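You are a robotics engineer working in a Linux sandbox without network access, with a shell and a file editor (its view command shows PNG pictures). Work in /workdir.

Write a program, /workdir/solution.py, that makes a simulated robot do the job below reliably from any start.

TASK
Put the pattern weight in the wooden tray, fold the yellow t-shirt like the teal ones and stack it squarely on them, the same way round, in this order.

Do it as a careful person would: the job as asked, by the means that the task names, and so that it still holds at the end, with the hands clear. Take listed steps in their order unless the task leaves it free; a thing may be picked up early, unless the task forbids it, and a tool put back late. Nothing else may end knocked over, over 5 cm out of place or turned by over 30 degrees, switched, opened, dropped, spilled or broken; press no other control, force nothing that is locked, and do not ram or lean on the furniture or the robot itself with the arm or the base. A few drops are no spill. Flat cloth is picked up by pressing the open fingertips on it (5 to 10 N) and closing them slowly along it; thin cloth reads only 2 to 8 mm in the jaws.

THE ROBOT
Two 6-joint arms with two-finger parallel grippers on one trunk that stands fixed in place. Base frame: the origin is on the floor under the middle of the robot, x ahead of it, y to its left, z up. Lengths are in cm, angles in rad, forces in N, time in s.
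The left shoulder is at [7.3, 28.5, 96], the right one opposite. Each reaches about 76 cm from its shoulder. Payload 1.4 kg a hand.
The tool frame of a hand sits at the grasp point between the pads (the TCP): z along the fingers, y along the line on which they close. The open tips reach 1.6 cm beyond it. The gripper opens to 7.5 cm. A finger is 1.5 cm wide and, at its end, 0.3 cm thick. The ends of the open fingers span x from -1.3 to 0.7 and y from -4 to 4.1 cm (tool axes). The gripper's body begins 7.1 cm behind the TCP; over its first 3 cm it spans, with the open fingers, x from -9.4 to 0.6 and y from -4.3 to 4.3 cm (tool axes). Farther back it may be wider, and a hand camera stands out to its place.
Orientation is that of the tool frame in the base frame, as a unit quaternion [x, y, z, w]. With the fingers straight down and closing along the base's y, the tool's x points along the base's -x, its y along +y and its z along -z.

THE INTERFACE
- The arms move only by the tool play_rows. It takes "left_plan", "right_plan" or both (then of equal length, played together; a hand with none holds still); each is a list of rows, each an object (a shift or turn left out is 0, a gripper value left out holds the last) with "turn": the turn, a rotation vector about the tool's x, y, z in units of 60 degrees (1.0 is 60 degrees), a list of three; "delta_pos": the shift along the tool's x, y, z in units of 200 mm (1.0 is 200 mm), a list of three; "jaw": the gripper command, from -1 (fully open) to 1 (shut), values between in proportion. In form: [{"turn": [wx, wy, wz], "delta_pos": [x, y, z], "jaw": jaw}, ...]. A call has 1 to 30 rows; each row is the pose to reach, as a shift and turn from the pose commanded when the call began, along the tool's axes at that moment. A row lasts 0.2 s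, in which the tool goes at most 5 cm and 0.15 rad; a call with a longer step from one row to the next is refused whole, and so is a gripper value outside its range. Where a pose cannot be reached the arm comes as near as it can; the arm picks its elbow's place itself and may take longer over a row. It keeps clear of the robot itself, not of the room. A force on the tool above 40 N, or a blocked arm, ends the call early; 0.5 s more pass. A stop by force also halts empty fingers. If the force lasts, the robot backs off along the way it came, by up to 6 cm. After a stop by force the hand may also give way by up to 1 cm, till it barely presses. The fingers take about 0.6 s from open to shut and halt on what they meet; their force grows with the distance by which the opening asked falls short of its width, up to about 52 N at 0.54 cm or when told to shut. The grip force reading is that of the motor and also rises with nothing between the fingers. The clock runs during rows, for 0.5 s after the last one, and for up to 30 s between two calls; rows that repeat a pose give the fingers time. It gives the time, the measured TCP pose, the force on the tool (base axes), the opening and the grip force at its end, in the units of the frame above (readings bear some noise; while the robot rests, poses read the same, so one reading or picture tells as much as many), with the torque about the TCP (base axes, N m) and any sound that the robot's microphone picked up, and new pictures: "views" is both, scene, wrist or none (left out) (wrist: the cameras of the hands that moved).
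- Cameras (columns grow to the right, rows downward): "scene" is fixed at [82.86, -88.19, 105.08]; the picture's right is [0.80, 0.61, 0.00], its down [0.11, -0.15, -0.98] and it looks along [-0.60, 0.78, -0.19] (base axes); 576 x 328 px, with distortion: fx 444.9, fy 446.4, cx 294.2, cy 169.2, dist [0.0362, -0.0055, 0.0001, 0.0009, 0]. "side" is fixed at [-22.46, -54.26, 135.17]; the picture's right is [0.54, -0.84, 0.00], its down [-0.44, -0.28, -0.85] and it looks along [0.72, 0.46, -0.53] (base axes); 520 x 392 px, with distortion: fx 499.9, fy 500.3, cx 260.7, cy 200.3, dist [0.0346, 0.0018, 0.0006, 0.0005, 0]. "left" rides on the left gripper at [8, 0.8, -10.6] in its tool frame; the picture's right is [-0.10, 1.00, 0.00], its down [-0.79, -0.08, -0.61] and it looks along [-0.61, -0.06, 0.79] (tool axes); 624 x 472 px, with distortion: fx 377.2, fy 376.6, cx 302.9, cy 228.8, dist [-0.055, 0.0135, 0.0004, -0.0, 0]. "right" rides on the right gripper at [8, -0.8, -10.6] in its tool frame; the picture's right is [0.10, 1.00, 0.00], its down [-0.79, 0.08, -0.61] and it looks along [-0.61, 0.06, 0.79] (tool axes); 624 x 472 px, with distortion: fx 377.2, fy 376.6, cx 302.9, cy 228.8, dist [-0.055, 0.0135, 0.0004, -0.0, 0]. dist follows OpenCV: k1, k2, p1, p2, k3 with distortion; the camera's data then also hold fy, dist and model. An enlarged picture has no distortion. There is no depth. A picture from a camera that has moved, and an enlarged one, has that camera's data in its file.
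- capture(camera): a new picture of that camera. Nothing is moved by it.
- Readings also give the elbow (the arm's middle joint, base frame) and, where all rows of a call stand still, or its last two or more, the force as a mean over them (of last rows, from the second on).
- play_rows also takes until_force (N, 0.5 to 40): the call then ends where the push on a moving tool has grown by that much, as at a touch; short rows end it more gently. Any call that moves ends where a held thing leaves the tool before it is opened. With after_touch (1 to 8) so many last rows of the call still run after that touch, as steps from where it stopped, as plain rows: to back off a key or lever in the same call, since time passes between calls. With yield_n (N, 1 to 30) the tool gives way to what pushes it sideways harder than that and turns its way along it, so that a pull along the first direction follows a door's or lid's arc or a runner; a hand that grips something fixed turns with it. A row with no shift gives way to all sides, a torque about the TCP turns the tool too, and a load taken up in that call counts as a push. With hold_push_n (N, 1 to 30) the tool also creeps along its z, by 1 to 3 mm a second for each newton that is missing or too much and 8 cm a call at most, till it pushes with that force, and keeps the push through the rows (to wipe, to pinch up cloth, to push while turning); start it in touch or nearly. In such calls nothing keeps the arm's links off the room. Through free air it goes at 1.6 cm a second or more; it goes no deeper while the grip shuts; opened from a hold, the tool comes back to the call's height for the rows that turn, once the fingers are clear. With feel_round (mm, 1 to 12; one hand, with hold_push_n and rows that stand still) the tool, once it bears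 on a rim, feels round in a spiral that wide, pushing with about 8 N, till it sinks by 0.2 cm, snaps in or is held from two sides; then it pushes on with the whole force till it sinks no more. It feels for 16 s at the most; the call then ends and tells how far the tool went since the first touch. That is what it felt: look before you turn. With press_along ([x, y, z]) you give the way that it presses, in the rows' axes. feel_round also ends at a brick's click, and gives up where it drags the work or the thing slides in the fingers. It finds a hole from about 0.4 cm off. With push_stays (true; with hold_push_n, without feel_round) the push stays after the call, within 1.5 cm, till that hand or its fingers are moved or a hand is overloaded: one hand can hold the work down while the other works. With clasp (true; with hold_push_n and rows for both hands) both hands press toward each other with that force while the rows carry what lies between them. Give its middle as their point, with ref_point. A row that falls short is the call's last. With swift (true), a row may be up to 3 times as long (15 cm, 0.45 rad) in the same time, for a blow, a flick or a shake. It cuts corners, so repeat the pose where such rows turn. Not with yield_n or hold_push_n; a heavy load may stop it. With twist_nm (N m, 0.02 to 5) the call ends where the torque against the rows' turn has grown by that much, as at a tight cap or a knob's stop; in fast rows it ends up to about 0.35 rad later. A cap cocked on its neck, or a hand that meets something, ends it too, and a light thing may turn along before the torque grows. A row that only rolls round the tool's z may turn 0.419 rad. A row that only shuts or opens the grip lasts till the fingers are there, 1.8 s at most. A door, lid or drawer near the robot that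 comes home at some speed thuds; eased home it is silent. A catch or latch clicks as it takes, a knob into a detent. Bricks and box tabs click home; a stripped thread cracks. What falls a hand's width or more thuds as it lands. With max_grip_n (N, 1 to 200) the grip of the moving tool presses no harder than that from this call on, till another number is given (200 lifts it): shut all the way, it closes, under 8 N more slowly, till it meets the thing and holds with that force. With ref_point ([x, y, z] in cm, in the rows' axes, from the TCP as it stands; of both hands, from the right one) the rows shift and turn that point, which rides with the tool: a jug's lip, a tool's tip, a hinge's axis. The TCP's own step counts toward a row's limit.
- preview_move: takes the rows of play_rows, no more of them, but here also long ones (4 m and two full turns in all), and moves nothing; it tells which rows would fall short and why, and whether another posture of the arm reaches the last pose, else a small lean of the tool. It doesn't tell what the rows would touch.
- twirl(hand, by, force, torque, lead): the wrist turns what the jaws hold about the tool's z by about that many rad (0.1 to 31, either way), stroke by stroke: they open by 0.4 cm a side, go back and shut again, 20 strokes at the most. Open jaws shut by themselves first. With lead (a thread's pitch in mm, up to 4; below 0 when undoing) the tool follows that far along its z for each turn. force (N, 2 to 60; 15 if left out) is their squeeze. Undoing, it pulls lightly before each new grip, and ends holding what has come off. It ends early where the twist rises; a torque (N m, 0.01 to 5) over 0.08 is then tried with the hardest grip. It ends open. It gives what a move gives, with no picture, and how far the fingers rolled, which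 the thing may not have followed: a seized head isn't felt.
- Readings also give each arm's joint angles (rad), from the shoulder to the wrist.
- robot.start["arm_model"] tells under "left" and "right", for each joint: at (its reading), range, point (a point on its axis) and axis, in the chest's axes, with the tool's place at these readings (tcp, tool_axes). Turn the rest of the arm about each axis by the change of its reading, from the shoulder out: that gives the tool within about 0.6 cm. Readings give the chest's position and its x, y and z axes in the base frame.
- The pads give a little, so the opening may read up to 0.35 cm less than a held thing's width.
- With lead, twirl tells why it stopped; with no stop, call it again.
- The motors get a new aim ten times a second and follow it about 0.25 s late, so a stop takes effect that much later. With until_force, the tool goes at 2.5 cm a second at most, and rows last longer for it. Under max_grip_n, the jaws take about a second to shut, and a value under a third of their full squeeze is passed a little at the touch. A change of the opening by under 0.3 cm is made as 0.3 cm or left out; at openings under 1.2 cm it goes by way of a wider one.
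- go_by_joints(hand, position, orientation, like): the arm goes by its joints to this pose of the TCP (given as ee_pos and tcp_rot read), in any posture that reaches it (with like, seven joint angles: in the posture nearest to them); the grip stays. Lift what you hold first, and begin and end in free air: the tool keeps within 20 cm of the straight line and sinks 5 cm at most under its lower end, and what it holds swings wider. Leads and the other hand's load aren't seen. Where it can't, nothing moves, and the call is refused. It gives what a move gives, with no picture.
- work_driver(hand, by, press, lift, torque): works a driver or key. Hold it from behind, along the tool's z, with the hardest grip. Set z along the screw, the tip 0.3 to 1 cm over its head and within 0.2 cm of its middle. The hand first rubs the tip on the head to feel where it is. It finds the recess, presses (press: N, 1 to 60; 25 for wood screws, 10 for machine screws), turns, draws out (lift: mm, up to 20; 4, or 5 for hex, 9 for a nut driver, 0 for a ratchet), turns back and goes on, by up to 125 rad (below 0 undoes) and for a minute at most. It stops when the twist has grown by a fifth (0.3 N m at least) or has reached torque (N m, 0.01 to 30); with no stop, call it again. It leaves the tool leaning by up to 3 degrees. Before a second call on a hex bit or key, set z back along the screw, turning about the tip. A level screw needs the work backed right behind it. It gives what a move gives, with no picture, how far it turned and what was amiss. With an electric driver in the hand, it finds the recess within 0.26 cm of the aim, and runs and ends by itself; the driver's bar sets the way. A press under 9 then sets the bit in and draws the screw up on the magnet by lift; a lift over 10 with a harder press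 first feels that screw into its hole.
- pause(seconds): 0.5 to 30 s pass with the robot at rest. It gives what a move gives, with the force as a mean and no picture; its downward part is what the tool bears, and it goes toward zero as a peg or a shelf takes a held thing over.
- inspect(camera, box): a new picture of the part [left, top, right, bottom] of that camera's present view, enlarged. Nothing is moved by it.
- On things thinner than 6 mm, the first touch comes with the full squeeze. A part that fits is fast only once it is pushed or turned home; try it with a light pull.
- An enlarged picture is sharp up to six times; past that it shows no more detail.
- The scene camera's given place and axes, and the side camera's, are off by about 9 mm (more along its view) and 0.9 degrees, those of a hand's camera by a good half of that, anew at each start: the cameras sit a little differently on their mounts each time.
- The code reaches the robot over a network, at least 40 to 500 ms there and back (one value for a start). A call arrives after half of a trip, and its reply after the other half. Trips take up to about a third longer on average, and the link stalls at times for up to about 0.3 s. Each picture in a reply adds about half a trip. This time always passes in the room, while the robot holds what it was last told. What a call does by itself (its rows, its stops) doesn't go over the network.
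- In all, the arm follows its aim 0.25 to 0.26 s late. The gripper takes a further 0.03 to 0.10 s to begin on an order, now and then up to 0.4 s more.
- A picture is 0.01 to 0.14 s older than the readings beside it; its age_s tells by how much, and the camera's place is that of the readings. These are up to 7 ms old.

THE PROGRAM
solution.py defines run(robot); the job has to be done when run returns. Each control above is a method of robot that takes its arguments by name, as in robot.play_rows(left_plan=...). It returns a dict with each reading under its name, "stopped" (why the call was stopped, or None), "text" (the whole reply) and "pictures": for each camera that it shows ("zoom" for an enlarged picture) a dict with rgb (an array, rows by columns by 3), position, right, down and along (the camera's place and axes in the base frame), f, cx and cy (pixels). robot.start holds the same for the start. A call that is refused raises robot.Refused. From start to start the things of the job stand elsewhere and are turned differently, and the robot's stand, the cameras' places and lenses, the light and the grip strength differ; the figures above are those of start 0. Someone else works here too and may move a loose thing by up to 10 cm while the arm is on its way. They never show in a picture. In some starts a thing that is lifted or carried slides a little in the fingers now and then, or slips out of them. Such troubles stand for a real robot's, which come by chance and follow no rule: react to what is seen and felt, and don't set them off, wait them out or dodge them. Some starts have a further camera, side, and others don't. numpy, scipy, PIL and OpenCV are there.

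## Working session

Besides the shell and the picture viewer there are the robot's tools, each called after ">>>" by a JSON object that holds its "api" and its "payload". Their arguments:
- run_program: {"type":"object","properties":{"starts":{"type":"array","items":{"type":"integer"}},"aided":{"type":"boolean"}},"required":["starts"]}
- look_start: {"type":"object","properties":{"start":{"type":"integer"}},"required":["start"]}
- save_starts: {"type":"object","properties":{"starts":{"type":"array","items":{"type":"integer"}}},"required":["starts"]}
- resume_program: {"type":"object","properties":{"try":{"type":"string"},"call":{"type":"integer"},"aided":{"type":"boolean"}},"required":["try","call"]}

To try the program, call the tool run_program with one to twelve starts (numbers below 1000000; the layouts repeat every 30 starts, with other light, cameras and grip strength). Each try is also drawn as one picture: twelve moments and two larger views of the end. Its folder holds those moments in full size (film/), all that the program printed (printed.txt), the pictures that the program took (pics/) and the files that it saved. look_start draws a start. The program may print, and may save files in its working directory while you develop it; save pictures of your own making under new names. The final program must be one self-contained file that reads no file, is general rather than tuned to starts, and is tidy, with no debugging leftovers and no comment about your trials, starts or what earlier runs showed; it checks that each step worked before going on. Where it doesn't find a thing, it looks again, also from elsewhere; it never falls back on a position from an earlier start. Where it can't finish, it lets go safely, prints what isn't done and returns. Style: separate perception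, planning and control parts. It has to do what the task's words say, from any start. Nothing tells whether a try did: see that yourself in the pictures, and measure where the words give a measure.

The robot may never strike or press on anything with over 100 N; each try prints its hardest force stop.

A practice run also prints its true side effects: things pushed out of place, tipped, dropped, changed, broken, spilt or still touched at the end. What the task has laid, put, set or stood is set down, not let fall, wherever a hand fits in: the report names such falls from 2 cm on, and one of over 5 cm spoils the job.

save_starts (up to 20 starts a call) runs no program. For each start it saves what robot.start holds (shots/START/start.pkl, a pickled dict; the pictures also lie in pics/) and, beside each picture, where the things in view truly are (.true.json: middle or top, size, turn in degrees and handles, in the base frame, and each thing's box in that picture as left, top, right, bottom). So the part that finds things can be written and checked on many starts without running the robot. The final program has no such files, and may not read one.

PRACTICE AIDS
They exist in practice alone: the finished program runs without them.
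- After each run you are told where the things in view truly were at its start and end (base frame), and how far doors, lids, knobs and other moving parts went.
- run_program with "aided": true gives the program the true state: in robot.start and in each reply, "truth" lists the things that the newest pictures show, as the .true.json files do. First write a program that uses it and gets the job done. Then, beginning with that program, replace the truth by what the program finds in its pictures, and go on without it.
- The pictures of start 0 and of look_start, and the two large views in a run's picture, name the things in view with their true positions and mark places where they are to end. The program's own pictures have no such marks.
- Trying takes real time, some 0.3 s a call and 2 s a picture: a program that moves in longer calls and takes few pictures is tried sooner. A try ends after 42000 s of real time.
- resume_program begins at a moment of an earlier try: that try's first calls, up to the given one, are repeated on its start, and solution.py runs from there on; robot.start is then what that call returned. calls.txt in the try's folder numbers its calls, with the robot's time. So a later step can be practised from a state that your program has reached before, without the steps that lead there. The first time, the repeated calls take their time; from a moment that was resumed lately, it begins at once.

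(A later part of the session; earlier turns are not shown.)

```bash
cd /workdir/dev; cat src/f_plan.py; cat harness.py y7.py
```

```text
# ======================================================================================
# Planning: tool poses, paths and viewpoints
# ======================================================================================

class Unfinished(Exception):
    """A step of the job cannot be done."""


class Blocked(Exception):
    """A move cannot be made, or the robot ended it early."""


def mirrored(hand, degrees):
    """Joint angles from a posture given for both arms alike, with the azimuth counted inward."""
    side = SIDE[hand]
    return np.radians(degrees) * (-side, 1, 1, 1, side, side)


REST = {'left': mirrored('left', (0, -25, 118, 70, 0, 0)), 'right': mirrored('right', (-28, -25, 118, 70, 0, 0))}
SURVEY = (((20, 20, 90, 65, 0, 0), (-20, 20, 90, 65, 0, 0)),
          ((60, 20, 100, 80, 60, 35), (-40, 20, 70, 80, 0, 105)),
          ((70, 0, 85, 80, 40, 105), (-30, 0, 95, 80, 45, 80)),
          ((35, 35, 70, 75, -10, -50), (-40, 0, 85, 80, -20, -105)),
          ((35, 20, 60, 80, -40, -105), (-35, 0, 100, 80, -50, -70)),
          ((10, 10, 65, 80, -55, -105), (-20, 0, 70, 80, -60, -105)),
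          ((-10, 0, 100, 80, -20, -105), (20, 20, 60, 80, -40, -105)),
          ((-5, 10, 100, 60, -30, -70), (20, 35, 70, 75, -10, -50)),
          ((15, 45, 55, 55, 15, 20), (50, 20, 100, 80, 55, 45)),
          ((5, 0, 100, 80, 0, 0), (65, 0, 85, 80, 50, 105)),
          ((28, 0, 100, 80, 40, 70), (15, 45, 55, 55, 15, 20)))


@dataclass
class Pose:
    """Where the fingertips are and how the tool is turned.

    The fingers point by tilt toward the direction yaw; they close across it, and level unless there is a lean.
    """
    tip: np.ndarray
    yaw: float
    tilt: float = 0.0
    lean: float = 0.0

    def axes(self):
        return rot_z(self.yaw) @ rot_y(-self.tilt) @ TOOL_DOWN @ rot_x(self.lean)

    def angles(self):
        return np.array([self.yaw, self.tilt, self.lean])

    def slant(self):
        """The angle between the fingers and straight down."""
        return math.acos(math.cos(self.tilt) * math.cos(self.lean))

    def moved(self, shift):
        return Pose(self.tip + shift, *self.angles())

    def toward(self, other, share):
        return Pose(self.tip + share * (other.tip - self.tip), *(self.angles() + share * (other.angles() - self.angles())))


def shifted(poses, shift):
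    return {hand: pose.moved(shift) for hand, pose in poses.items()}


def outward(hand, place):
    return bearing(place[:2] - SHOULDER[hand][:2])


def reach_distance(hand, places):
    return np.linalg.norm(np.asarray(places)[..., :2] - SHOULDER[hand][:2], axis=-1)


def nearest_hand(place):
    return min(HANDS, key=lambda hand: reach_distance(hand, place))


def closing_yaw(hand, place, closing):
    """The more comfortable of the two yaws at which the fingers close along this direction."""
    return outward(hand, place) + wrap(closing + math.pi / 2 - outward(hand, place), math.pi)


class Reach:
    """Finds joint angles and tool orientations for the calibrated arms; an arm that is not named rests."""
    JOINT_MARGIN, BODY_GAP, ARM_GAP, RESTING_GAP, TABLE_GAP = 0.07, 0.5, 3.0, 5.5, 0.3
    TOLERANCE, RAISED_BEND = 0.03, 0.25
    LOOSE, LEVEL = np.array([1.0, 1.0, 1.5]), np.array([1.0, 1.0, 5.0])

    def __init__(self, models):
        self.models, self.obstacles = models, []
        self.resting = {hand: arm_balls(hand, REST[hand]) for hand in HANDS}

    def joints(self, hand, pose):
        axes = pose.axes()
        return self.models[hand].joints(pose.tip - TIP_Z * axes[:, 2], axes)

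    def pose(self, hand, q):
        place, axes = self.models[hand].tool(q, 0)
        yaw, tilt, lean = Rotation.from_matrix(axes @ TOOL_DOWN).as_euler('ZYX')
        return Pose(place + TIP_Z * axes[:, 2], outward(hand, place) + wrap(yaw - outward(hand, place)), -tilt, -lean)

    def strains(self, poses):
        """By how much these poses overstep each limit, in rad or what is like it; 0 where they don't."""
        balls, found = dict(self.resting), []
        for hand, pose in poses.items():
            q = self.joints(hand, pose)
            balls[hand] = arm_balls(hand, q + self.models[hand].offset)
            bend = self.RAISED_BEND * min(max(pose.tip[2] - TABLE_Z - 14, 0) / 8, 1)
            below = min([lowest_point(balls[hand], 13)] + [box_gap(balls[hand], *obstacle) for obstacle in self.obstacles])
            found += [self.JOINT_MARGIN - joint_margins(q) + (0, 0, bend, 0, 0, 0),
                      [(self.BODY_GAP - body_gap(arm_balls(hand, q))) / 15, (self.TABLE_GAP - below) / 15]]
        least = self.ARM_GAP if len(poses) == 2 else self.RESTING_GAP
        found.append((least - ball_gaps(balls['left'], balls['right']).min(1)) / 15)
        return np.maximum(np.concatenate(found), 0)

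    def gap(self, poses):
        return arm_gap({**REST, **{hand: self.joints(hand, pose) for hand, pose in poses.items()}})

    def reaches(self, poses):
        return self.strains(poses).max() < self.TOLERANCE

    def settle(self, wanted, stiffness=LOOSE, start=None):
        """Poses at the wanted places, turned as little from the wanted orientations as the arms need, or None."""
        if not self.strains(wanted).any():
            return wanted
        aim, weights = np.concatenate([pose.angles() for pose in wanted.values()]), np.tile(stiffness, len(wanted))

        def poses_at(angles):
            return {hand: Pose(wanted[hand].tip, *own) for hand, own in zip(wanted, angles.reshape(-1, 3))}

        def misfits(angles):
            return np.concatenate([weights * (angles - aim), 25 * self.strains(poses_at(angles))])

        easy = {hand: Pose(pose.tip, outward(hand, pose.tip), 0.6) for hand, pose in wanted.items()}
        for first in (start or wanted, easy):
            angles = np.concatenate([first[hand].angles() for hand in wanted])
            poses = poses_at(optimize.least_squares(misfits, angles, xtol=2e-3, ftol=2e-3, max_nfev=25).x)
            if self.reaches(poses):
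                return poses
        return None

    def track(self, rows, stiffness, start):
        """Settled poses for a list of wanted ones, each sought from the one before."""
        track = [start]
        for wanted in rows:
            poses = self.settle(wanted, stiffness, track[-1])
            if poses is None:
                raise Blocked(f'{[np.round(pose.tip).tolist() for pose in wanted.values()]} is out of reach')
            track.append(poses)
        return track[1:]


def rows_through(stations, speed):
    """Evenly paced poses per hand, one for each row, along stations of which the first is the present one."""
    keys = np.array([[[*station[hand].tip, *station[hand].angles()] for hand in stations[0]] for station in stations])
    legs = np.linalg.norm(np.diff(keys, axis=0) * (1, 1, 1, 15, 10, 10), axis=2).max(1)
    run = np.concatenate([[0], np.cumsum(legs + 1e-6)])
    steps = math.ceil(run[-1] / speed / 0.2) + 1
    pace = np.cumsum(np.minimum(np.minimum(np.arange(steps), np.arange(steps)[::-1]) + 0.7, 2.0))
    values = interpolate.interp1d(run / run[-1], keys, axis=0)(pace / pace[-1])
    return [{hand: Pose(own[:3], *own[3:]) for hand, own in zip(stations[0], row)} for row in values]


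def joint_path(starts, goals, clearance):
    """An eased path of joint angles per hand, raised where it would dip toward the table."""
    steps = 2
    for hand, goal in goals.items():
        way = length(forward(hand, goal)[0] - forward(hand, starts[hand])[0])
        steps = max(steps, math.ceil(way / 6), math.ceil(length(goal - starts[hand]) / 0.24))
    paths = {}
    for hand, goal in goals.items():
        floor = min(clearance, *(lowest_point(arm_balls(hand, q)) for q in (starts[hand], goal)))
        paths[hand] = []
        for i in range(steps):
            q = starts[hand] + ease((i + 1) / steps) * (goal - starts[hand])
            for _ in range(30):
                if lowest_point(arm_balls(hand, q)) > floor - 0.01:
                    break
                q = q - (0, 0.015, 0.005, 0, 0, 0)
            paths[hand].append(q)
    return paths


def gaps_along(starts, paths):
    """The gap between the arms at each step of their paths."""
    return [arm_gap({**starts, **dict(zip(paths, step))}) for step in zip(*paths.values())]


class Viewpoints:
    """Chooses arm postures from which the hand cameras see given places well."""

    def __init__(self, eyes, allowed):
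        self.eyes, self.options = eyes, []
        postures = itertools.product(range(-50, 81, 10), ((0, 65), (0, 85), (0, 100), (20, 50), (20, 70), (20, 90), (40, 40), (40, 60), (55, 35)),
                                     (60, 80), range(-60, 61, 20), (-105, -70, -35, 0, 35, 70, 105))
        for (azimuth, arm, *wrist), hand in itertools.product(postures, HANDS):
            q = mirrored(hand, (azimuth, *arm, *wrist))
            place, axes = eyes.models[hand].tool(q, 0)
            shift, turn = eyes.mounts[hand]
            if (axes @ turn)[2, 2] < -0.8 and place[2] > TABLE_Z + 18 and allowed(arm_balls(hand, q)[10:]):
                if arm_gap({**REST, hand: q}) > 5 and body_gap(arm_balls(hand, q)) > 1:
                    self.options.append((hand, q, place + axes @ shift, axes @ turn))
        self.places, self.axes = (np.array([option[i] for option in self.options]) for i in (2, 3))
        self.is_left = np.array([option[0] == 'left' for option in self.options])

    def quality(self, points):
        """How well each option sees each point, from 0 to 1."""
        offsets = points - self.places[:, None]
        local, distance = offsets @ self.axes, np.linalg.norm(offsets, axis=-1)
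        visible = np.zeros(distance.shape, bool)
        for hand, own in zip(HANDS, (self.is_left, ~self.is_left)):
            free = np.pad(~grown(self.eyes.grippers[hand], 16)[10:-10, 10:-10], 10)
            pixels = (local[own] / np.maximum(local[own][..., 2:], 1e-3)) @ self.eyes.lenses[hand].T
            visible[own] = free[np.clip(pixels[..., 1], 0, free.shape[0] - 1).astype(int),
                                np.clip(pixels[..., 0], 0, free.shape[1] - 1).astype(int)]
        return visible * np.clip((-offsets[..., 2] / distance - 0.6) / 0.4, 0, 1) * np.minimum(1, 42 / distance)

    def choose(self, centre, radius, count, hands=HANDS):
        """So many postures, from different places, that together cover this disc on the table."""
        grid = np.array(list(itertools.product(np.linspace(-1, 1, 13), repeat=2)))
        points = np.array([at_height(centre + radius * g, 1.0) for g in grid if length(g) <= 1.01])
        quality = self.quality(points) * np.array([option[0] in hands for option in self.options])[:, None]
        covered, fresh, chosen = np.zeros(len(points)), np.ones(len(quality)), []
        for _ in range(count):
            best = int(np.argmax(fresh * ((1 - np.exp(-1.5 * quality)) @ np.exp(-1.5 * covered))))
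            covered += quality[best]
            fresh *= np.clip(np.linalg.norm(self.places - self.places[best], axis=1) / 9, 0, 1)
            chosen.append(self.options[best][:2])
        return chosen


class Terrain:
    """A coarse grid of the table, for carrying something low and around what lies there."""
    STEP = 2.0

    def __init__(self, table, obstacles):
        """Each obstacle is a function that gives the distance to it, and its height."""
        self.places = np.stack(np.meshgrid(np.arange(10, 80, self.STEP), np.arange(-70, 60, self.STEP), indexing='ij'), -1)
        self.edge = table.local(self.places)[..., 0]
        distances = np.array([distance(self.places) for distance, _ in obstacles])
        self.room = np.minimum(distances.min(0), self.edge)
        self.heights = np.max([height * np.clip((7.5 - d) / 3, 0, 1) for d, (_, height) in zip(distances, obstacles)], axis=0)

    def cell(self, place):
        return int(np.linalg.norm(self.places - place, axis=-1).argmin())

    def handover(self, start, goal):
        """A free spot that is reached with ease by the hands that are nearest to start and goal."""
        hands = {nearest_hand(start), nearest_hand(goal)}
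        far = np.max([reach_distance(hand, self.places) for hand in hands], axis=0, initial=50 if len(hands) == 2 else 36)
        cost = far + 0.15 * np.linalg.norm(self.places - start, axis=-1) + 6 * np.maximum(7 - self.room, 0)
        return self.places.reshape(-1, 2)[cost.argmin()]

    def route(self, start, goal, strain):
        """Places from start to goal, and the height that has to be cleared at each; strain tells the arm's at a place."""
        strains = np.apply_along_axis(strain, -1, self.places)
        cost = (1 + 2 * self.heights + 5 * np.maximum(4 - self.edge, 0) + 100 * (strains > 0) + 4 * grown(strains > 0, 1)).ravel()
        index = np.arange(cost.size).reshape(strains.shape)
        links = [(index[:-1], index[1:], 1.0), (index[:, :-1], index[:, 1:], 1.0),
                 (index[:-1, :-1], index[1:, 1:], 1.41), (index[:-1, 1:], index[1:, :-1], 1.41)]
        a, b, size = (np.concatenate([np.broadcast_to(link[i], link[0].shape).ravel() for link in links]) for i in range(3))
        graph = sparse.csr_matrix((size * (cost[a] + cost[b]), (a, b)), shape=(cost.size,) * 2)
        previous = sparse.csgraph.dijkstra(graph, directed=False, indices=self.cell(goal), return_predecessors=True)[1]
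        cells = [self.cell(start)]
        while previous[cells[-1]] >= 0:
            cells.append(previous[cells[-1]])
        places = np.vstack([start, start, self.places.reshape(-1, 2)[cells[1:-1]], goal, goal])
        places[1:-1] = ndimage.uniform_filter1d(places, 3, axis=0)[1:-1]
        return places, self.heights.ravel()[[self.cell(place) for place in places]]


def choose_site(table, obstacles):
    """Where to spread the shirt: a frame at the place of its collar that points toward its hem."""
    body = np.array(list(itertools.product(np.linspace(2.5, PATTERN.LENGTH + 1, 8), np.linspace(-14, 14, 7))))
    sleeves = np.array(list(itertools.product((9, 16), (-19, -16, 16, 19))))
    best = []
    for x, y, angle in itertools.product(np.arange(23, 40, 1.0), np.arange(-39, 40, 1.5), np.radians(np.arange(-50, 51, 10))):
        site = Frame(np.array([x, y]), angle)
        far = max(reach_distance(hand, site.world((PATTERN.LENGTH - 3, 8 * SIDE[hand]))) for hand in HANDS)
        if far > 75:
            continue
        shoulders = {hand: site.world((4, 11 * SIDE[hand])) for hand in HANDS}
        cost = far + 5 * max(far - 68.5, 0) + 12 * abs(angle)
        cost += sum(1.5 * max(28 - reach_distance(hand, place), 0) + 3 * max(27 - place[0], 0) for hand, place in shoulders.items())
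        for points, weight in ((site.world(body), 8.0), (site.world(sleeves), 2.0)):
            room = min(table.local(points)[:, 0].min(), *(box.distance(points).min() for box in obstacles))
            cost += weight * max(1.5 - room, 0)
        best.append((cost, site))
    return min(best, key=lambda option: option[0])[1]


# ---- development harness (not part of the final program) ----
import pickle, time, traceback, json, os
np.set_printoptions(precision=1, suppress=True, linewidth=200)
LAYOUT={(52.6, -12.9): 0, (48.0, -8.1): 1, (53.7, -11.4): 2, (51.2, -7.0): 3, (35.7, 31.7): 4, (57.3, -4.3): 5, (55.1, 7.0): 6, (35.6, -0.3): 7, (41.2, -18.2): 8, (35.4, -7.8): 9, (40.2, -7.5): 10, (46.4, -7.7): 11, (52.1, -7.2): 12, (56.8, -6.1): 13, (49.8, -4.9): 14, (41.9, -11.3): 15, (46.1, -3.0): 16, (47.7, -18.1): 17, (53.0, -20.6): 18, (45.9, -5.0): 19, (39.4, -9.4): 20, (48.7, 0.9): 21, (49.3, -9.4): 22, (35.7, 27.2): 23, (43.2, -4.5): 24, (53.9, -4.4): 25, (51.4, -0.3): 26, (59.3, 6.5): 27, (56.9, -11.8): 28, (60.3, -8.5): 29}
class DEV:
    f = None; t0 = time.time(); n = 0; truth = {}; nchart = 0; bench = None; tag = ''; cap = 1100
def log(*a):
    if DEV.f is None: DEV.f = open('log.txt', 'w')
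    print(*a, file=DEV.f, flush=True)
def note_truth(r):
    for t in r.get('truth') or []:
        if 'centre' in t: DEV.truth[t['name'] + ('0' if 'teal' in t['name'] and t['centre'][2] < 76 else '')] = t
def rgb_of(t):
    g = t[..., 2]; return np.clip(np.exp(np.stack([g - t[..., 1], g, g + t[..., 0]], -1)) * 190 - 8, 0, 255).astype(np.uint8)
def caller():
    st = [f.name for f in traceback.extract_stack()]
    skip = {'caller', 'call', 'send', 'play', 'run', 'take', '<module>', '_run_code', '_run_module_as_main', 'main', '_take', '<lambda>', 'devrun'}
    return '/'.join([s for s in st if s not in skip][-3:])
_take = Arms.take
def take(self, r):
    if r['time_s'] > DEV.cap: raise TimeoutError('cap')
    ts = self.reply['time_s']; _take(self, r); DEV.n += 1; note_truth(r); s = ''
    for h in HANDS:
        if h in getattr(DEV, 'moved', HANDS):
            p, R = self.reach.models[h].tool(self.aim[h], 0); p = p + TIP_Z * R[:, 2]
            s += f" |{h[0]} {self.tip(h) - (0, 0, 74)} e{self.tip(h) - p} F{np.round(r[h + '_ft_force']).astype(int)} w{r[h + '_gripper_width']:.2f}"
    if len(getattr(DEV, 'moved', HANDS)) == 2: s += ' g%.0f' % arm_gap(self.q)
    extra = [l for l in r['text'].split('\n') if any(w in l for w in ('out of reach', 'leant', 'sound', 'heard'))]
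    log(f"{DEV.n} t{r['time_s']:.0f} +{r['time_s'] - ts:.1f} R{time.time() - DEV.t0:.0f} {caller()}{s}", r['stopped'] or '', *extra)
Arms.take = take
_send = Arms.send
def send(self, rows, options):
    DEV.moved = list(rows[0][0]); _send(self, rows, options)
Arms.send = send
def slim(v):
    return dict(hand=v.hand, q=v.q, way=v.way, other_q=v.other_q, jpg=cv2.imencode('.png', v.rgb)[1], lens=v.lens, dist=v.dist, mount=v.mount, place=v.place, axes=v.axes, free=np.packbits(v.free) if v.free is not None else None)
def dump_chart(ch, tag):
    DEV.nchart += 1; name = f'ch{DEV.nchart:02d}_{tag}'
    cv2.imwrite(name + '.png', rgb_of(ch.tones))
    pickle.dump(dict(views=[slim(v) for v in ch.views], frame=(ch.frame.origin, ch.frame.angle), shape=ch.shape, scale=ch.scale, height=ch.height, truth=dict(DEV.truth), call=DEV.n, whites=DEV.bench.eyes.whites), open(name + '.pkl', 'wb'))
    log('CHART', name, 'call', DEV.n)
_settle = Bench.settle_in
def settle_in(self, views):
    DEV.bench = self
    pickle.dump([slim(v) for v in views], open('survey.pkl', 'wb'))
    r = _settle(self, views)
    if r: log("MISSING", r); return r
    cv2.imwrite('survey.png', rgb_of(self.cloth.chart.tones))
    log('misfit', self.eyes.misfit, 'friction', [np.degrees(f).round(2).tolist() for f in self.arms.friction.values()], 'options', len(self.viewpoints.options))
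    log('weight', self.weight, DEV.truth.get('pattern weight', {}).get('centre'), 'tray', self.tray, 'table', self.table)
Bench.settle_in = settle_in
def devrun(robot, body):
    note_truth(robot.start)
    y = DEV.truth.get('yellow t-shirt'); DEV.layout = y and LAYOUT.get(tuple(y['centre'][:2]))
    try: body(robot)
    except Exception:
        log(traceback.format_exc()); print(traceback.format_exc()[-200:])
    print('real %.0f' % (time.time() - DEV.t0))
def dry(robot): return type(robot).__name__ == 'Fake'
def shirt_truth():
    t = DEV.truth.get('yellow t-shirt'); return t and (t['lies_open'], round(t['top_z'] - 74, 1))
def restore(robot):
    import base64, zlib
    S = pickle.loads(zlib.decompress(base64.b64decode(STATE))); b = DEV.bench = Bench(robot); e = b.eyes = Eyes.__new__(Eyes); e.__dict__.update(S['eyes'])
    e.models = {h: ArmModel(h) for h in HANDS}
    for h, f in zip(HANDS, S['friction']): e.models[h].__dict__.update(S['models'][h]); b.arms.friction[h] = f
    b.reach = b.arms.reach = Reach(e.models); b.table = Frame(*S['table']); b.tray, b.pile = (Box(Frame(*S[k][:2]), S[k][2]) for k in ('tray', 'pile'))
    b.weight = b.tray.frame.origin; b.viewpoints = Viewpoints(e, b.has_room)
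    for h in HANDS:
        b.arms.restart(h); b.arms.anchor(h)
    return b
def snap(tag, centre=(46, -2), half=26, cam='scene'):
    robot = DEV.bench.arms.robot
    if dry(robot): return
    if not hasattr(DEV, 'cam'): DEV.cam = robot.capture(camera=cam)['pictures'][cam]; DEV.ns = 0
    c = DEV.cam; d = at_height(centre, 4) - c['position']; z = d @ c['along']; u, v = c['cx'] + c['f'] * (d @ c['right']) / z, c['cy'] + c['f'] * (d @ c['down']) / z; r = c['f'] * half / z
    H, W = c['rgb'].shape[:2]
    rep = robot.inspect(camera=cam, box=[int(max(u - r, 0)), int(max(v - 0.55 * r, 0)), int(min(u + r, W - 1)), int(min(v + 0.55 * r, H - 1))])
    DEV.ns += 1; cv2.imwrite(f'sn{DEV.ns:02d}_{tag}.png', rep['pictures']['zoom']['rgb'][..., ::-1])
def face_truth():
    t = DEV.truth.get('yellow t-shirt'); return t and 'own_corners' in t and round(cv2.contourArea(np.array(t['own_corners'], np.float32)[:, :2].copy(), True))
def teal():
    return ' '.join('%s(%.1f %.1f %.0f)' % (k[-1], *t['centre'][:2], t['yaw'] + 90) for k, t in sorted(DEV.truth.items()) if 'teal' in k)
def show(p): return {h[0]: (q.tip[:2], np.degrees(q.angles()).round().astype(int)) for h, q in p.items()}
_see = Bench.see_cloth
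def see_cloth(self, *a, **k):
    c = _see(self, *a, **k); dump_chart(c.chart, traceback.extract_stack()[-2].name[:5]); log('LOOK', shirt_truth(), face_truth(), 'area', round(c.area)); return c
Bench.see_cloth = see_cloth
_pinch = ClothHands.pinch
def pinch(self, poses, *a, **k):
    log('PINCH', show(poses)); json.dump([p.tip[:2].tolist() for p in poses.values()], open(f'mk{DEV.nchart:02d}_{DEV.n}.json', 'w')); return _pinch(self, poses, *a, **k)
ClothHands.pinch = pinch
_binit = Blocked.__init__
def binit(self, *a): log('BLOCKED', *a, caller()); _binit(self, *a)
Blocked.__init__ = binit
_plan = Pusher.plan
def plan(self, start, miss, *a):
    p = _plan(self, start, miss, *a); log('PLAN', start.origin, round(math.degrees(start.angle)), 'miss %.1f' % miss(state_of(start)), [(s.hand[0] + 'DRAW' * int(s.on_top), float(s.quarter), float(s.offset), float(s.distance)) for s in p[:1]], len(p)); return p
Pusher.plan = plan
_ready = SpreadStep.is_ready
def is_ready(self, lie, pat):
    r = _ready(self, lie, pat); log('LIE', r, lie.frame.origin, round(math.degrees(lie.frame.angle)), round(lie.score), round(lie.cover(), 2), 'cr %.3f nk %.3f' % (lie.creases(), lie.neckline()), [lie.extent(s, 21, 29) for s in (1, -1)]); return r
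SpreadStep.is_ready = is_ready
def profile(lie):
    L = lie.frame.local(lie.patch.outline); out = []
    for x in (2, 6, 12, 18, 22, 26, 30, 33, 35):
        m = np.abs(L[:, 0] - x) < 0.4; out.append('%d:%.1f/%.1f' % (x, -L[m, 1].min(), L[m, 1].max()) if m.any() else '')
    log('PROFILE', L[:, 0].min().round(1), L[:, 0].max().round(1), *out)
_roll = FoldStep.roll_collar
def roll_collar(self, strip): profile(strip); return _roll(self, strip)
FoldStep.roll_collar = roll_collar
_draw = StackStep.lay_on
def draw_on(self, packet): log('PACKET', DEV.n, packet.frame.origin, round(math.degrees(packet.frame.angle)), packet.size, 'PILE', self.bench.pile.frame.origin, round(math.degrees(self.bench.pile.frame.angle)), self.bench.pile.size, teal()); return _draw(self, packet)
StackStep.lay_on = draw_on
def yellow():
    t = DEV.truth.get('yellow t-shirt'); return t and 'Y(%.1f %.1f %.1f) %s' % (*t['centre'], t.get('size'))
_fp = PileMover.look
def look(self, *a):
    _fp(self, *a); p = self.bench.pile; log('PILE', p.frame.origin, round(math.degrees(p.frame.angle)), p.size, teal())
PileMover.look = look
_chart = Bench.chart
def chart(self, *a, **k): DEV.chart = _chart(self, *a, **k); return DEV.chart
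Bench.chart = chart
_fl = Packet.flaws
def flaws(self):
    r = _fl(self); b = self.box; nk = find_neckline(self.patch.chart.views, Frame(b.frame.world((b.size[0] / 2 - 0.3, 0)), b.frame.angle), self.patch.chart.height + 0.5, 0.5)
    log('FLAWS', b.size, '%.2f %.2f %.2f %.2f' % tuple(r), 'neck %.3f' % nk[0], b.frame.local(nk[1].origin)); return r
Packet.flaws = flaws
_mf = Packet.misfit
def misfit(self, pile):
    r = _mf(self, pile); log('STACK %.2f' % r, *np.percentile(pile.local(self.patch.outline), [2, 98], axis=0).T, round(math.degrees(wrap(self.box.frame.angle - pile.angle)))); return r
Packet.misfit = misfit
_fr = FoldStep.run
def fold_run(self, lie): log('MARK flat', DEV.n); return _fr(self, lie)
FoldStep.run = fold_run
_ti = FoldStep.turn_in
def turn_in(self, lie, side, st, arc): log('TURN', side, lie.extent(side, *st)); return _ti(self, lie, side, st, arc)
FoldStep.turn_in = turn_in
_sw = FoldStep.sweep
def sweep(self, strip, along, w): log('SWEEP', along, np.array(list(w.values()))); return _sw(self, strip, along, w)
FoldStep.sweep = sweep
_push = PileMover.push
def push(self, hand, rows):
    try: return _push(self, hand, rows)
    except Blocked:
        snap('stop', self.bench.pile.frame.origin, 20); cv2.imwrite(f'sn99_{DEV.n}.png', self.arms.robot.capture(camera=hand)['pictures'][hand]['rgb'][..., ::-1]); raise
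PileMover.push = push
_cf = Packet.collar_flaw
def cf(self): r = _cf(self); log('COLLAR %.2f' % r); return r
Packet.collar_flaw = cf
_run = run
_cs = choose_site
def choose_site(table, obs):
    s = _cs(table, obs); log('SITE', s.origin, round(math.degrees(s.angle)), 'table', table.origin, round(math.degrees(table.angle)), [(b.frame.origin, round(math.degrees(b.frame.angle)), b.size) for b in obs]); return s
def fakery(b, robot):
    if b.weight is None: log('NO WEIGHT'); b.weight = np.array(DEV.truth['pattern weight']['centre'][:2])
    WeightStep(b).move_on(); b.weight = b.tray.frame.origin
    robot.weight = False; ClothHands.stretch = lambda *a: None; ClothHands.holding = lambda s: HANDS
    b.site = choose_site(b.table, [b.tray, b.pile]); b.keep_clear(True); F = Frame(b.site.world((38.5, 0)), b.site.angle + math.pi)
    S = SpreadStep(b); S.lay_again(Lie.fitted(b.see_cloth(b.cloth.middle, 18, 3), F.angle), None, 0); S.hands.gather(b.cloth.middle, 0, S.middle, S.middle); S.hands.put_down(S.middle)
    SpreadStep.run = lambda s: (robot.paint(F.world(PATTERN.outline)), Lie.fitted(b.see_cloth(b.site.world((19, 0)), 26, 5), F.angle))[1]
    _t, _r = FoldStep.tuck_in, FoldStep.roll_collar
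    FoldStep.tuck_in = lambda s, l: (robot.paint(F.world([(0, 13), (14, 9), (36, 8.5), (38.5, 4), (38.5, -4), (36, -8.5), (0, -9)])), _t(s, l))[1]
    FoldStep.roll_collar = lambda s, l: (_r(s, l), robot.paint(F.world([(-0.8, 8.7), (18.8, 8.7), (18.8, -8.7), (-0.8, -8.7)])))
    def fp(s, g, *a): b.pile = Box(g, PILE_SIZE + 2); s.loaded and robot.paint(b.pile.corners())
    PileMover.look = fp; _d = StackStep.lay_on
    StackStep.lay_on = lambda s, p: (_d(s, p), robot.paint(b.pile.corners()))
def body(robot):
    if dry(robot):
        WeightStep.run = lambda s: fakery(s.bench, robot); WeightStep.is_done = lambda s: True; Packet.collar_flaw = lambda s: 0
    _run(robot)
def run(robot): devrun(robot, body)
```

```bash
cd /workdir/dev; cat src/e_shirt.py; cat t35.py; sed -n 1,60p src/c_calib.py
```

```text
# ======================================================================================
# Perception: how the shirt lies
# ======================================================================================

class Pattern:
    """The flat t-shirt: x runs from the hem's middle to the collar, y across."""
    LENGTH, HALF_WIDTH = 38.5, 13.5
    HEM, ARMPIT, CUFF, SLEEVE_TIP, SHOULDER, NECK = np.array(
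        [(0, HALF_WIDTH), (22.8, HALF_WIDTH), (22.3, 17.6), (29.0, 21.3), (34.7, 11.0), (LENGTH, 3.8)])
    SCALE, ORIGIN = 4, np.array([-25.0, -45.0])

    def __init__(self):
        half = np.array([self.HEM, self.ARMPIT, self.CUFF, self.SLEEVE_TIP, self.SHOULDER, self.NECK])
        self.outline = np.vstack([half, half[::-1] * (1, -1)])
        mask = np.zeros((85 * self.SCALE, 90 * self.SCALE), np.uint8)
        cv2.fillPoly(mask, [np.round((self.outline - self.ORIGIN)[:, ::-1] * self.SCALE).astype(np.int32)], 1)
        beyond = (ndimage.distance_transform_edt(1 - mask) - ndimage.distance_transform_edt(mask)) / self.SCALE
        slope = np.dstack(np.gradient(ndimage.gaussian_filter(beyond, 1.5)))
        self.field = np.dstack([beyond, slope / (np.linalg.norm(slope, axis=-1, keepdims=True) + 1e-6)])

    def lookup(self, points):
        """For points in the pattern's frame: how far outside its outline, and the outline's normal."""
        cells = np.clip(np.round((points - self.ORIGIN) * self.SCALE).astype(int), 0, np.array(self.field.shape[:2]) - 1)
        found = self.field[cells[..., 0], cells[..., 1]]
        return found[..., 0], found[..., 1:]

    def agreement(self, points, normals):
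        """How well outline points follow the pattern's; those inside it may be folds and cost nothing."""
        beyond, own = self.lookup(points)
        along = np.clip((own * normals).sum(-1), 0, 1) ** 6
        return np.exp(-beyond ** 2 / 1.6) * along - 0.3 * np.clip(beyond - 0.7, 0, 4)

    def fit(self, patch, angles=np.radians(np.arange(0, 360, 6))):
        """The frame in which the pattern best explains a patch of cloth, and the length of outline that it explains."""
        points, normals = patch.rim(1.0)
        middle = np.array([0.55 * self.LENGTH, 0.0])

        def best_of(angles, centre, offsets):
            grid = np.array(list(itertools.product(offsets, repeat=2)))
            results = []
            for angle in angles:
                frame = Frame(centre, angle)
                scores = self.agreement(frame.local(points) + middle - grid[:, None], normals @ rot_z(angle)[:2, :2]).sum(1)
                results.append((scores.max(), angle, frame.world(grid[scores.argmax()])))
            return sorted(results, key=lambda result: -result[0])

        rough = best_of(angles, patch.middle, np.arange(-9, 9.1, 1.0))[:4]
        fine = [best_of(angle + np.radians(np.arange(-4, 5)), centre, np.arange(-1.25, 1.3, 0.25))[0] for _, angle, centre in rough]
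        score, angle, centre = max(fine, key=lambda result: result[0])
        return Frame(Frame(centre, angle).world(-middle), angle), score


PATTERN = Pattern()


def far_corners(patch, last_held):
    """Two points of a heap that stick out and lie far apart, the sharper one first, but not both where it was last held."""
    points, _ = patch.rim(0.5)
    kernel = disc(3.5 * patch.chart.scale)
    sharp = 0.5 - patch.chart.sample(cv2.filter2D(patch.mask.astype(np.float32), -1, kernel / kernel.sum()), points)
    tried = np.array([any(length(point - place) < 7 for place in last_held) for point in points])
    score = np.linalg.norm(points[:, None] - points, axis=-1) + 25 * (sharp[:, None] + sharp) - 30 * (tried[:, None] & tried)
    return points[sorted(np.unravel_index(score.argmax(), score.shape), key=lambda k: -sharp[k])]


def end_corners(patch, angle):
    """The two corners of the straightest edge that faces about this way, the left one first."""
    points, normals = patch.rim(0.5)
    edges = []
    for turn in np.radians(np.arange(-45, 46, 3)):
        behind = (points @ heading(angle + turn)).max() - points @ heading(angle + turn)
        support = np.exp(-(behind / 1.6) ** 2) * np.clip(normals @ heading(angle + turn), 0, 1) ** 4
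        edges.append((support.sum() * math.cos(0.8 * turn), angle + turn))
    local = Frame(patch.middle, max(edges)[1]).local(points)
    behind = local[:, 0].max() - local[:, 0]
    return points[[np.argmax(side * local[:, 1] - 0.9 * behind - np.maximum(behind - 5, 0)) for side in (1, -1)]]


def find_neckline(views, top, height, width):
    """Looks for the dark arc of a front neckline near a frame on a shirt's top edge that points out of the collar.

    The arc is so wide a line. Gives how dark it is, and the frame that fits it best.
    """
    chart = TableMap(views, Frame(top.world((-4, 0)), top.angle), (20, 20), 8, height)
    shifts = np.array(list(itertools.product(np.arange(-2.5, 2.6, 0.25), repeat=2)))
    turns = np.radians([-12, 0, 12])
    arc = np.array([[(-0.5, 0) - headings(np.radians(np.arange(-70, 71, 5))) * (np.array([6.2, 5.0]) + beside) @ rot_z(turn)[:2, :2].T
                     for beside in (-width, 0, width)] for turn in turns])
    places = top.world(shifts[:, None, None, None] + arc)
    results = []
    for layer, weight in zip(chart.layers, chart.weights):
        light = chart.sample(ndimage.gaussian_filter(layer[..., 2], width * chart.scale / 4), places)
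        clear = chart.sample((weight > 0) & ~is_bare(layer), places).min(2) > 0.9
        darker = np.minimum(light[:, :, 0], light[:, :, 2]) - light[:, :, 1]
        scores = (np.clip(darker, -0.05, 0.08) * clear).mean(-1)
        shift, turn = np.unravel_index(scores.argmax(), scores.shape)
        results.append((scores.max(), Frame(top.world(shifts[shift]), top.angle + turns[turn])))
    return max(results, key=lambda result: result[0])


class Lie:
    """How the shirt lies: its patch, the pattern's frame on it, and the length of outline that the pattern explains."""
    BODY = np.array(list(itertools.product(np.arange(1.5, 33, 1.5), np.arange(-11, 11.1, 1.0))))
    MIDDLE = np.array(list(itertools.product(np.arange(4, 32, 0.5), np.arange(-10, 10.1, 0.25))))
    NECKLINE = 0.042

    def __init__(self, patch, frame, score=0.0):
        self.patch, self.frame, self.score = patch, frame, score
        self.along, self.across = heading(frame.angle), heading(frame.angle + math.pi / 2)

    @classmethod
    def fitted(cls, patch, expected):
        """With its collar in about the expected direction, unless another fits much better."""
        fits = [PATTERN.fit(patch, expected + np.radians(np.arange(*turns, 6))) for turns in ((-48, 49), (54, 307))]
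        return cls(patch, *fits[int(fits[1][1] > fits[0][1] + 12)])

    def centred(self):
        """With the frame moved to the middle of the hem and between the shoulders, once the sides are folded in."""
        middle = np.median([self.extent(1, x, x + 2)[1] - self.extent(-1, x, x + 2)[1] for x in range(16, 35, 2)]) / 2
        hem = self.patch.exit(self.frame.world((12, middle)), -self.along, 20)
        return Lie(self.patch, Frame(hem, self.frame.angle))

    def cover(self):
        """The share of the pattern's body on which there is cloth."""
        return float((self.patch.distance(self.frame.world(self.BODY)) < 0).mean())

    def creases(self):
        """The share of the body on which narrow shades show creases."""
        chart, places = self.patch.chart, self.frame.world(self.MIDDLE)
        shades, weights = [], []
        for layer, weight in zip(chart.layers, chart.weights):
            fine, coarse = (ndimage.gaussian_filter(layer[..., 2], width * chart.scale) for width in (0.25, 0.9))
            shades.append(np.abs(chart.sample(fine - coarse, places)))
            weights.append(chart.sample(weight * ndimage.minimum_filter(weight > 0, 4 * chart.scale), places))
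        return float((weighted_median(np.array(shades), np.array(weights)) > 0.05).mean())

    def extent(self, side, first, last):
        """The outermost point on one side within a stretch of the pattern's length, as its x and its distance from the middle."""
        local = self.frame.local(self.patch.outline) * (1, side)
        return local[np.argmax(local[:, 1] - 100 * ((local[:, 0] < first) | (local[:, 0] > last)))]

    def neckline(self):
        top = Frame(self.frame.world((PATTERN.LENGTH, 0)), self.frame.angle)
        return find_neckline(self.patch.chart.views, top, 0.6, 0.5)[0]

    def is_face_up(self):
        return self.neckline() > self.NECKLINE

    def corner(self, start, end, side, reach, inset):
        """From a place of the pattern on toward one end of the cloth and then toward one side, keeping so far inside."""
        place = self.patch.exit(self.frame.world(start), end * self.along, 24) - inset[0] * end * self.along
        return self.patch.exit(place, side * self.across, reach) - inset[1] * side * self.across

    def hem_corner(self, side, inset=(1.2, 1.6)):
        return self.corner((19, 10.5 * side), -1, side, 7, inset)

    def shoulder(self, side):
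        return self.corner((26, 9.5 * side), 1, side, 3.5, (1.3, 1.6))


def collar_darkness(views, box, height):
    """How plainly a neckline shows at the front end of a folded shirt."""
    return find_neckline(views, Frame(box.frame.world((PILE_SIZE[0] / 2 - 0.3, 0)), box.frame.angle), height, 0.8)[0]


def turned_to_collar(views, outline, height, expected):
    """The box of a folded shirt, pointing to the end where its collar shows; in doubt, in the expected direction."""
    boxes = [square_up(outline, expected + quarter * math.pi / 2) for quarter in range(4)]
    return max(boxes, key=lambda box: collar_darkness(views, box, height) + 0.008 * math.cos(box.frame.angle - expected))


class Packet:
    """The folded shirt: its patch, and its box, which points to the collar."""
    SIZE = np.array([19.5, 17.8])

    def __init__(self, patch, angle):
        self.patch, self.box = patch, square_up(patch.outline, angle)

    def flaws(self):
        """How far it is off in size, in squareness and by what sticks out, as shares of what a neat fold allows."""
        outline = self.patch.outline
        return np.array([*np.abs(self.box.size - self.SIZE) / 2.5, (1 - self.patch.area / self.box.size.prod()) / 0.2,
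                         fit_box(outline).distance(outline).max() / 2.2])

    def collar_flaw(self):
        """How faintly the collar shows, or how far off the middle, as a share of what a neat fold allows."""
        chart, frame = self.patch.chart, self.box.frame
        top = Frame(frame.world((self.box.size[0] / 2 - 0.3, 0)), frame.angle)
        darkness, neck = find_neckline(chart.views, top, chart.height + 0.5, 0.5)
        return max(1.9 - darkness / 0.04, abs(frame.local(neck.origin)[1]) / 2.4)

    def misfit(self, pile):
        """How far its edges lie within or beyond those of the pile, as a share of what a neat stack allows."""
        low, high = np.percentile(pile.local(self.patch.outline), [2, 98], axis=0)
        beyond = np.array([-low, high]) - self.SIZE / 2
        return max(beyond.max() / 2.0, -beyond.min() / 2.5)
from ld import *
for d in sys.argv[1:]:
    V=[unslim(s) for s in pickle.load(open(f'../runs/{d}/survey.pkl','rb'))]
    e=Eyes(V);ch=TableMap([e.prepare(v) for v in V], Frame(np.array([50.0, -8.0]), 0.0), (96, 156), 3, 1.0)
    w=find_weight(ch);c=Patch(ch,find_cloth(ch,w));t=find_table(ch,c.middle);print(d,w,t,find_tray(ch,t),fit_box(ch.outline(find_teal(ch))),e.whites)
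    cv2.imwrite('/workdir/tmp/m.png',mont([cv2.resize(v.rgb[...,::-1],(208,157)) for v in V[1::2]]+[cv2.resize(np.dstack([is_bare(ch.tones),is_teal(ch.tones),is_wood(ch.tones)]).astype(np.uint8)*200,(208,128))],6,208,157,['']*12))


# ======================================================================================
# Perception: pictures and calibration
# ======================================================================================

class View:
    """A hand camera's picture, with the arm's state when it was taken."""

    def __init__(self, hand, picture, q, way, other_q):
        self.hand, self.q, self.way, self.other_q, self.rgb = hand, q, way, other_q, picture['rgb']
        self.tones = self.free = None
        self.lens = np.array([[picture['f'], 0, picture['cx']],
                              [0, picture.get('fy', picture['f']), picture['cy']], [0, 0, 1.0]])
        self.dist = np.asarray(picture.get('dist', np.zeros(5)), float)
        place, axes = forward(hand, q)
        u, _, v = np.linalg.svd(np.stack([picture['right'], picture['down'], picture['along']], 1))
        self.mount = axes.T @ (picture['position'] - place), axes.T @ u @ v
        self.place, self.axes = np.asarray(picture['position'], float), u @ v

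    def rays(self, pixels):
        """Directions of these pixels in the camera's own axes."""
        flat = cv2.undistortPoints(np.asarray(pixels, float).reshape(-1, 1, 2), self.lens, self.dist)
        return np.column_stack([flat.reshape(-1, 2), np.ones(len(flat))])

    def on_plane(self, pixels, height):
        """Where these pixels lie on a level plane so far above the table."""
        return meet_plane(self.place, self.rays(pixels) @ self.axes.T, height)

    def project(self, points):
        local = (np.asarray(points, float) - self.place) @ self.axes
        x, y = (np.clip(local[..., i] / np.maximum(local[..., 2], 1e-3), -1.5, 1.5) for i in (0, 1))
        k1, k2, p1, p2 = self.dist[:4]
        r2 = x * x + y * y
        gain = 1 + k1 * r2 + k2 * r2 * r2
        column = x * gain + 2 * p1 * x * y + p2 * (r2 + 2 * x * x)
        row = y * gain + p1 * (r2 + 2 * y * y) + 2 * p2 * x * y
        return np.stack([self.lens[0, 2] + self.lens[0, 0] * column, self.lens[1, 2] + self.lens[1, 1] * row], -1)


def meet_plane(origins, directions, height):
    run = (TABLE_Z + height - origins[..., 2]) / np.minimum(directions[..., 2], -1e-3)
    return origins[..., :2] + run[..., None] * directions[..., :2]


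class ArmModel:
    """How an arm and its camera truly stand, given what the motors read."""
    SPREAD = np.array([0.05] * 6 + [0.005] * 6 + [0.01] * 3 + [0.5] * 3 + [1.5] * 3)
    USUAL_PLAY = np.radians([0.15, 0.12, 0.03, 0.1, 0.25, 0.47])

    def __init__(self, hand, values=np.zeros(len(SPREAD))):
        self.hand = hand
        self.offset, play, turn, self.camera_shift, self.shift = np.split(values * self.SPREAD, [6, 12, 15, 18])
        self.play = self.USUAL_PLAY + play
        self.camera_turn = rot_vec(turn)

    def tool(self, q, way):
        place, axes = forward(self.hand, q + self.offset - self.play * way)
        return place + self.shift, axes
```

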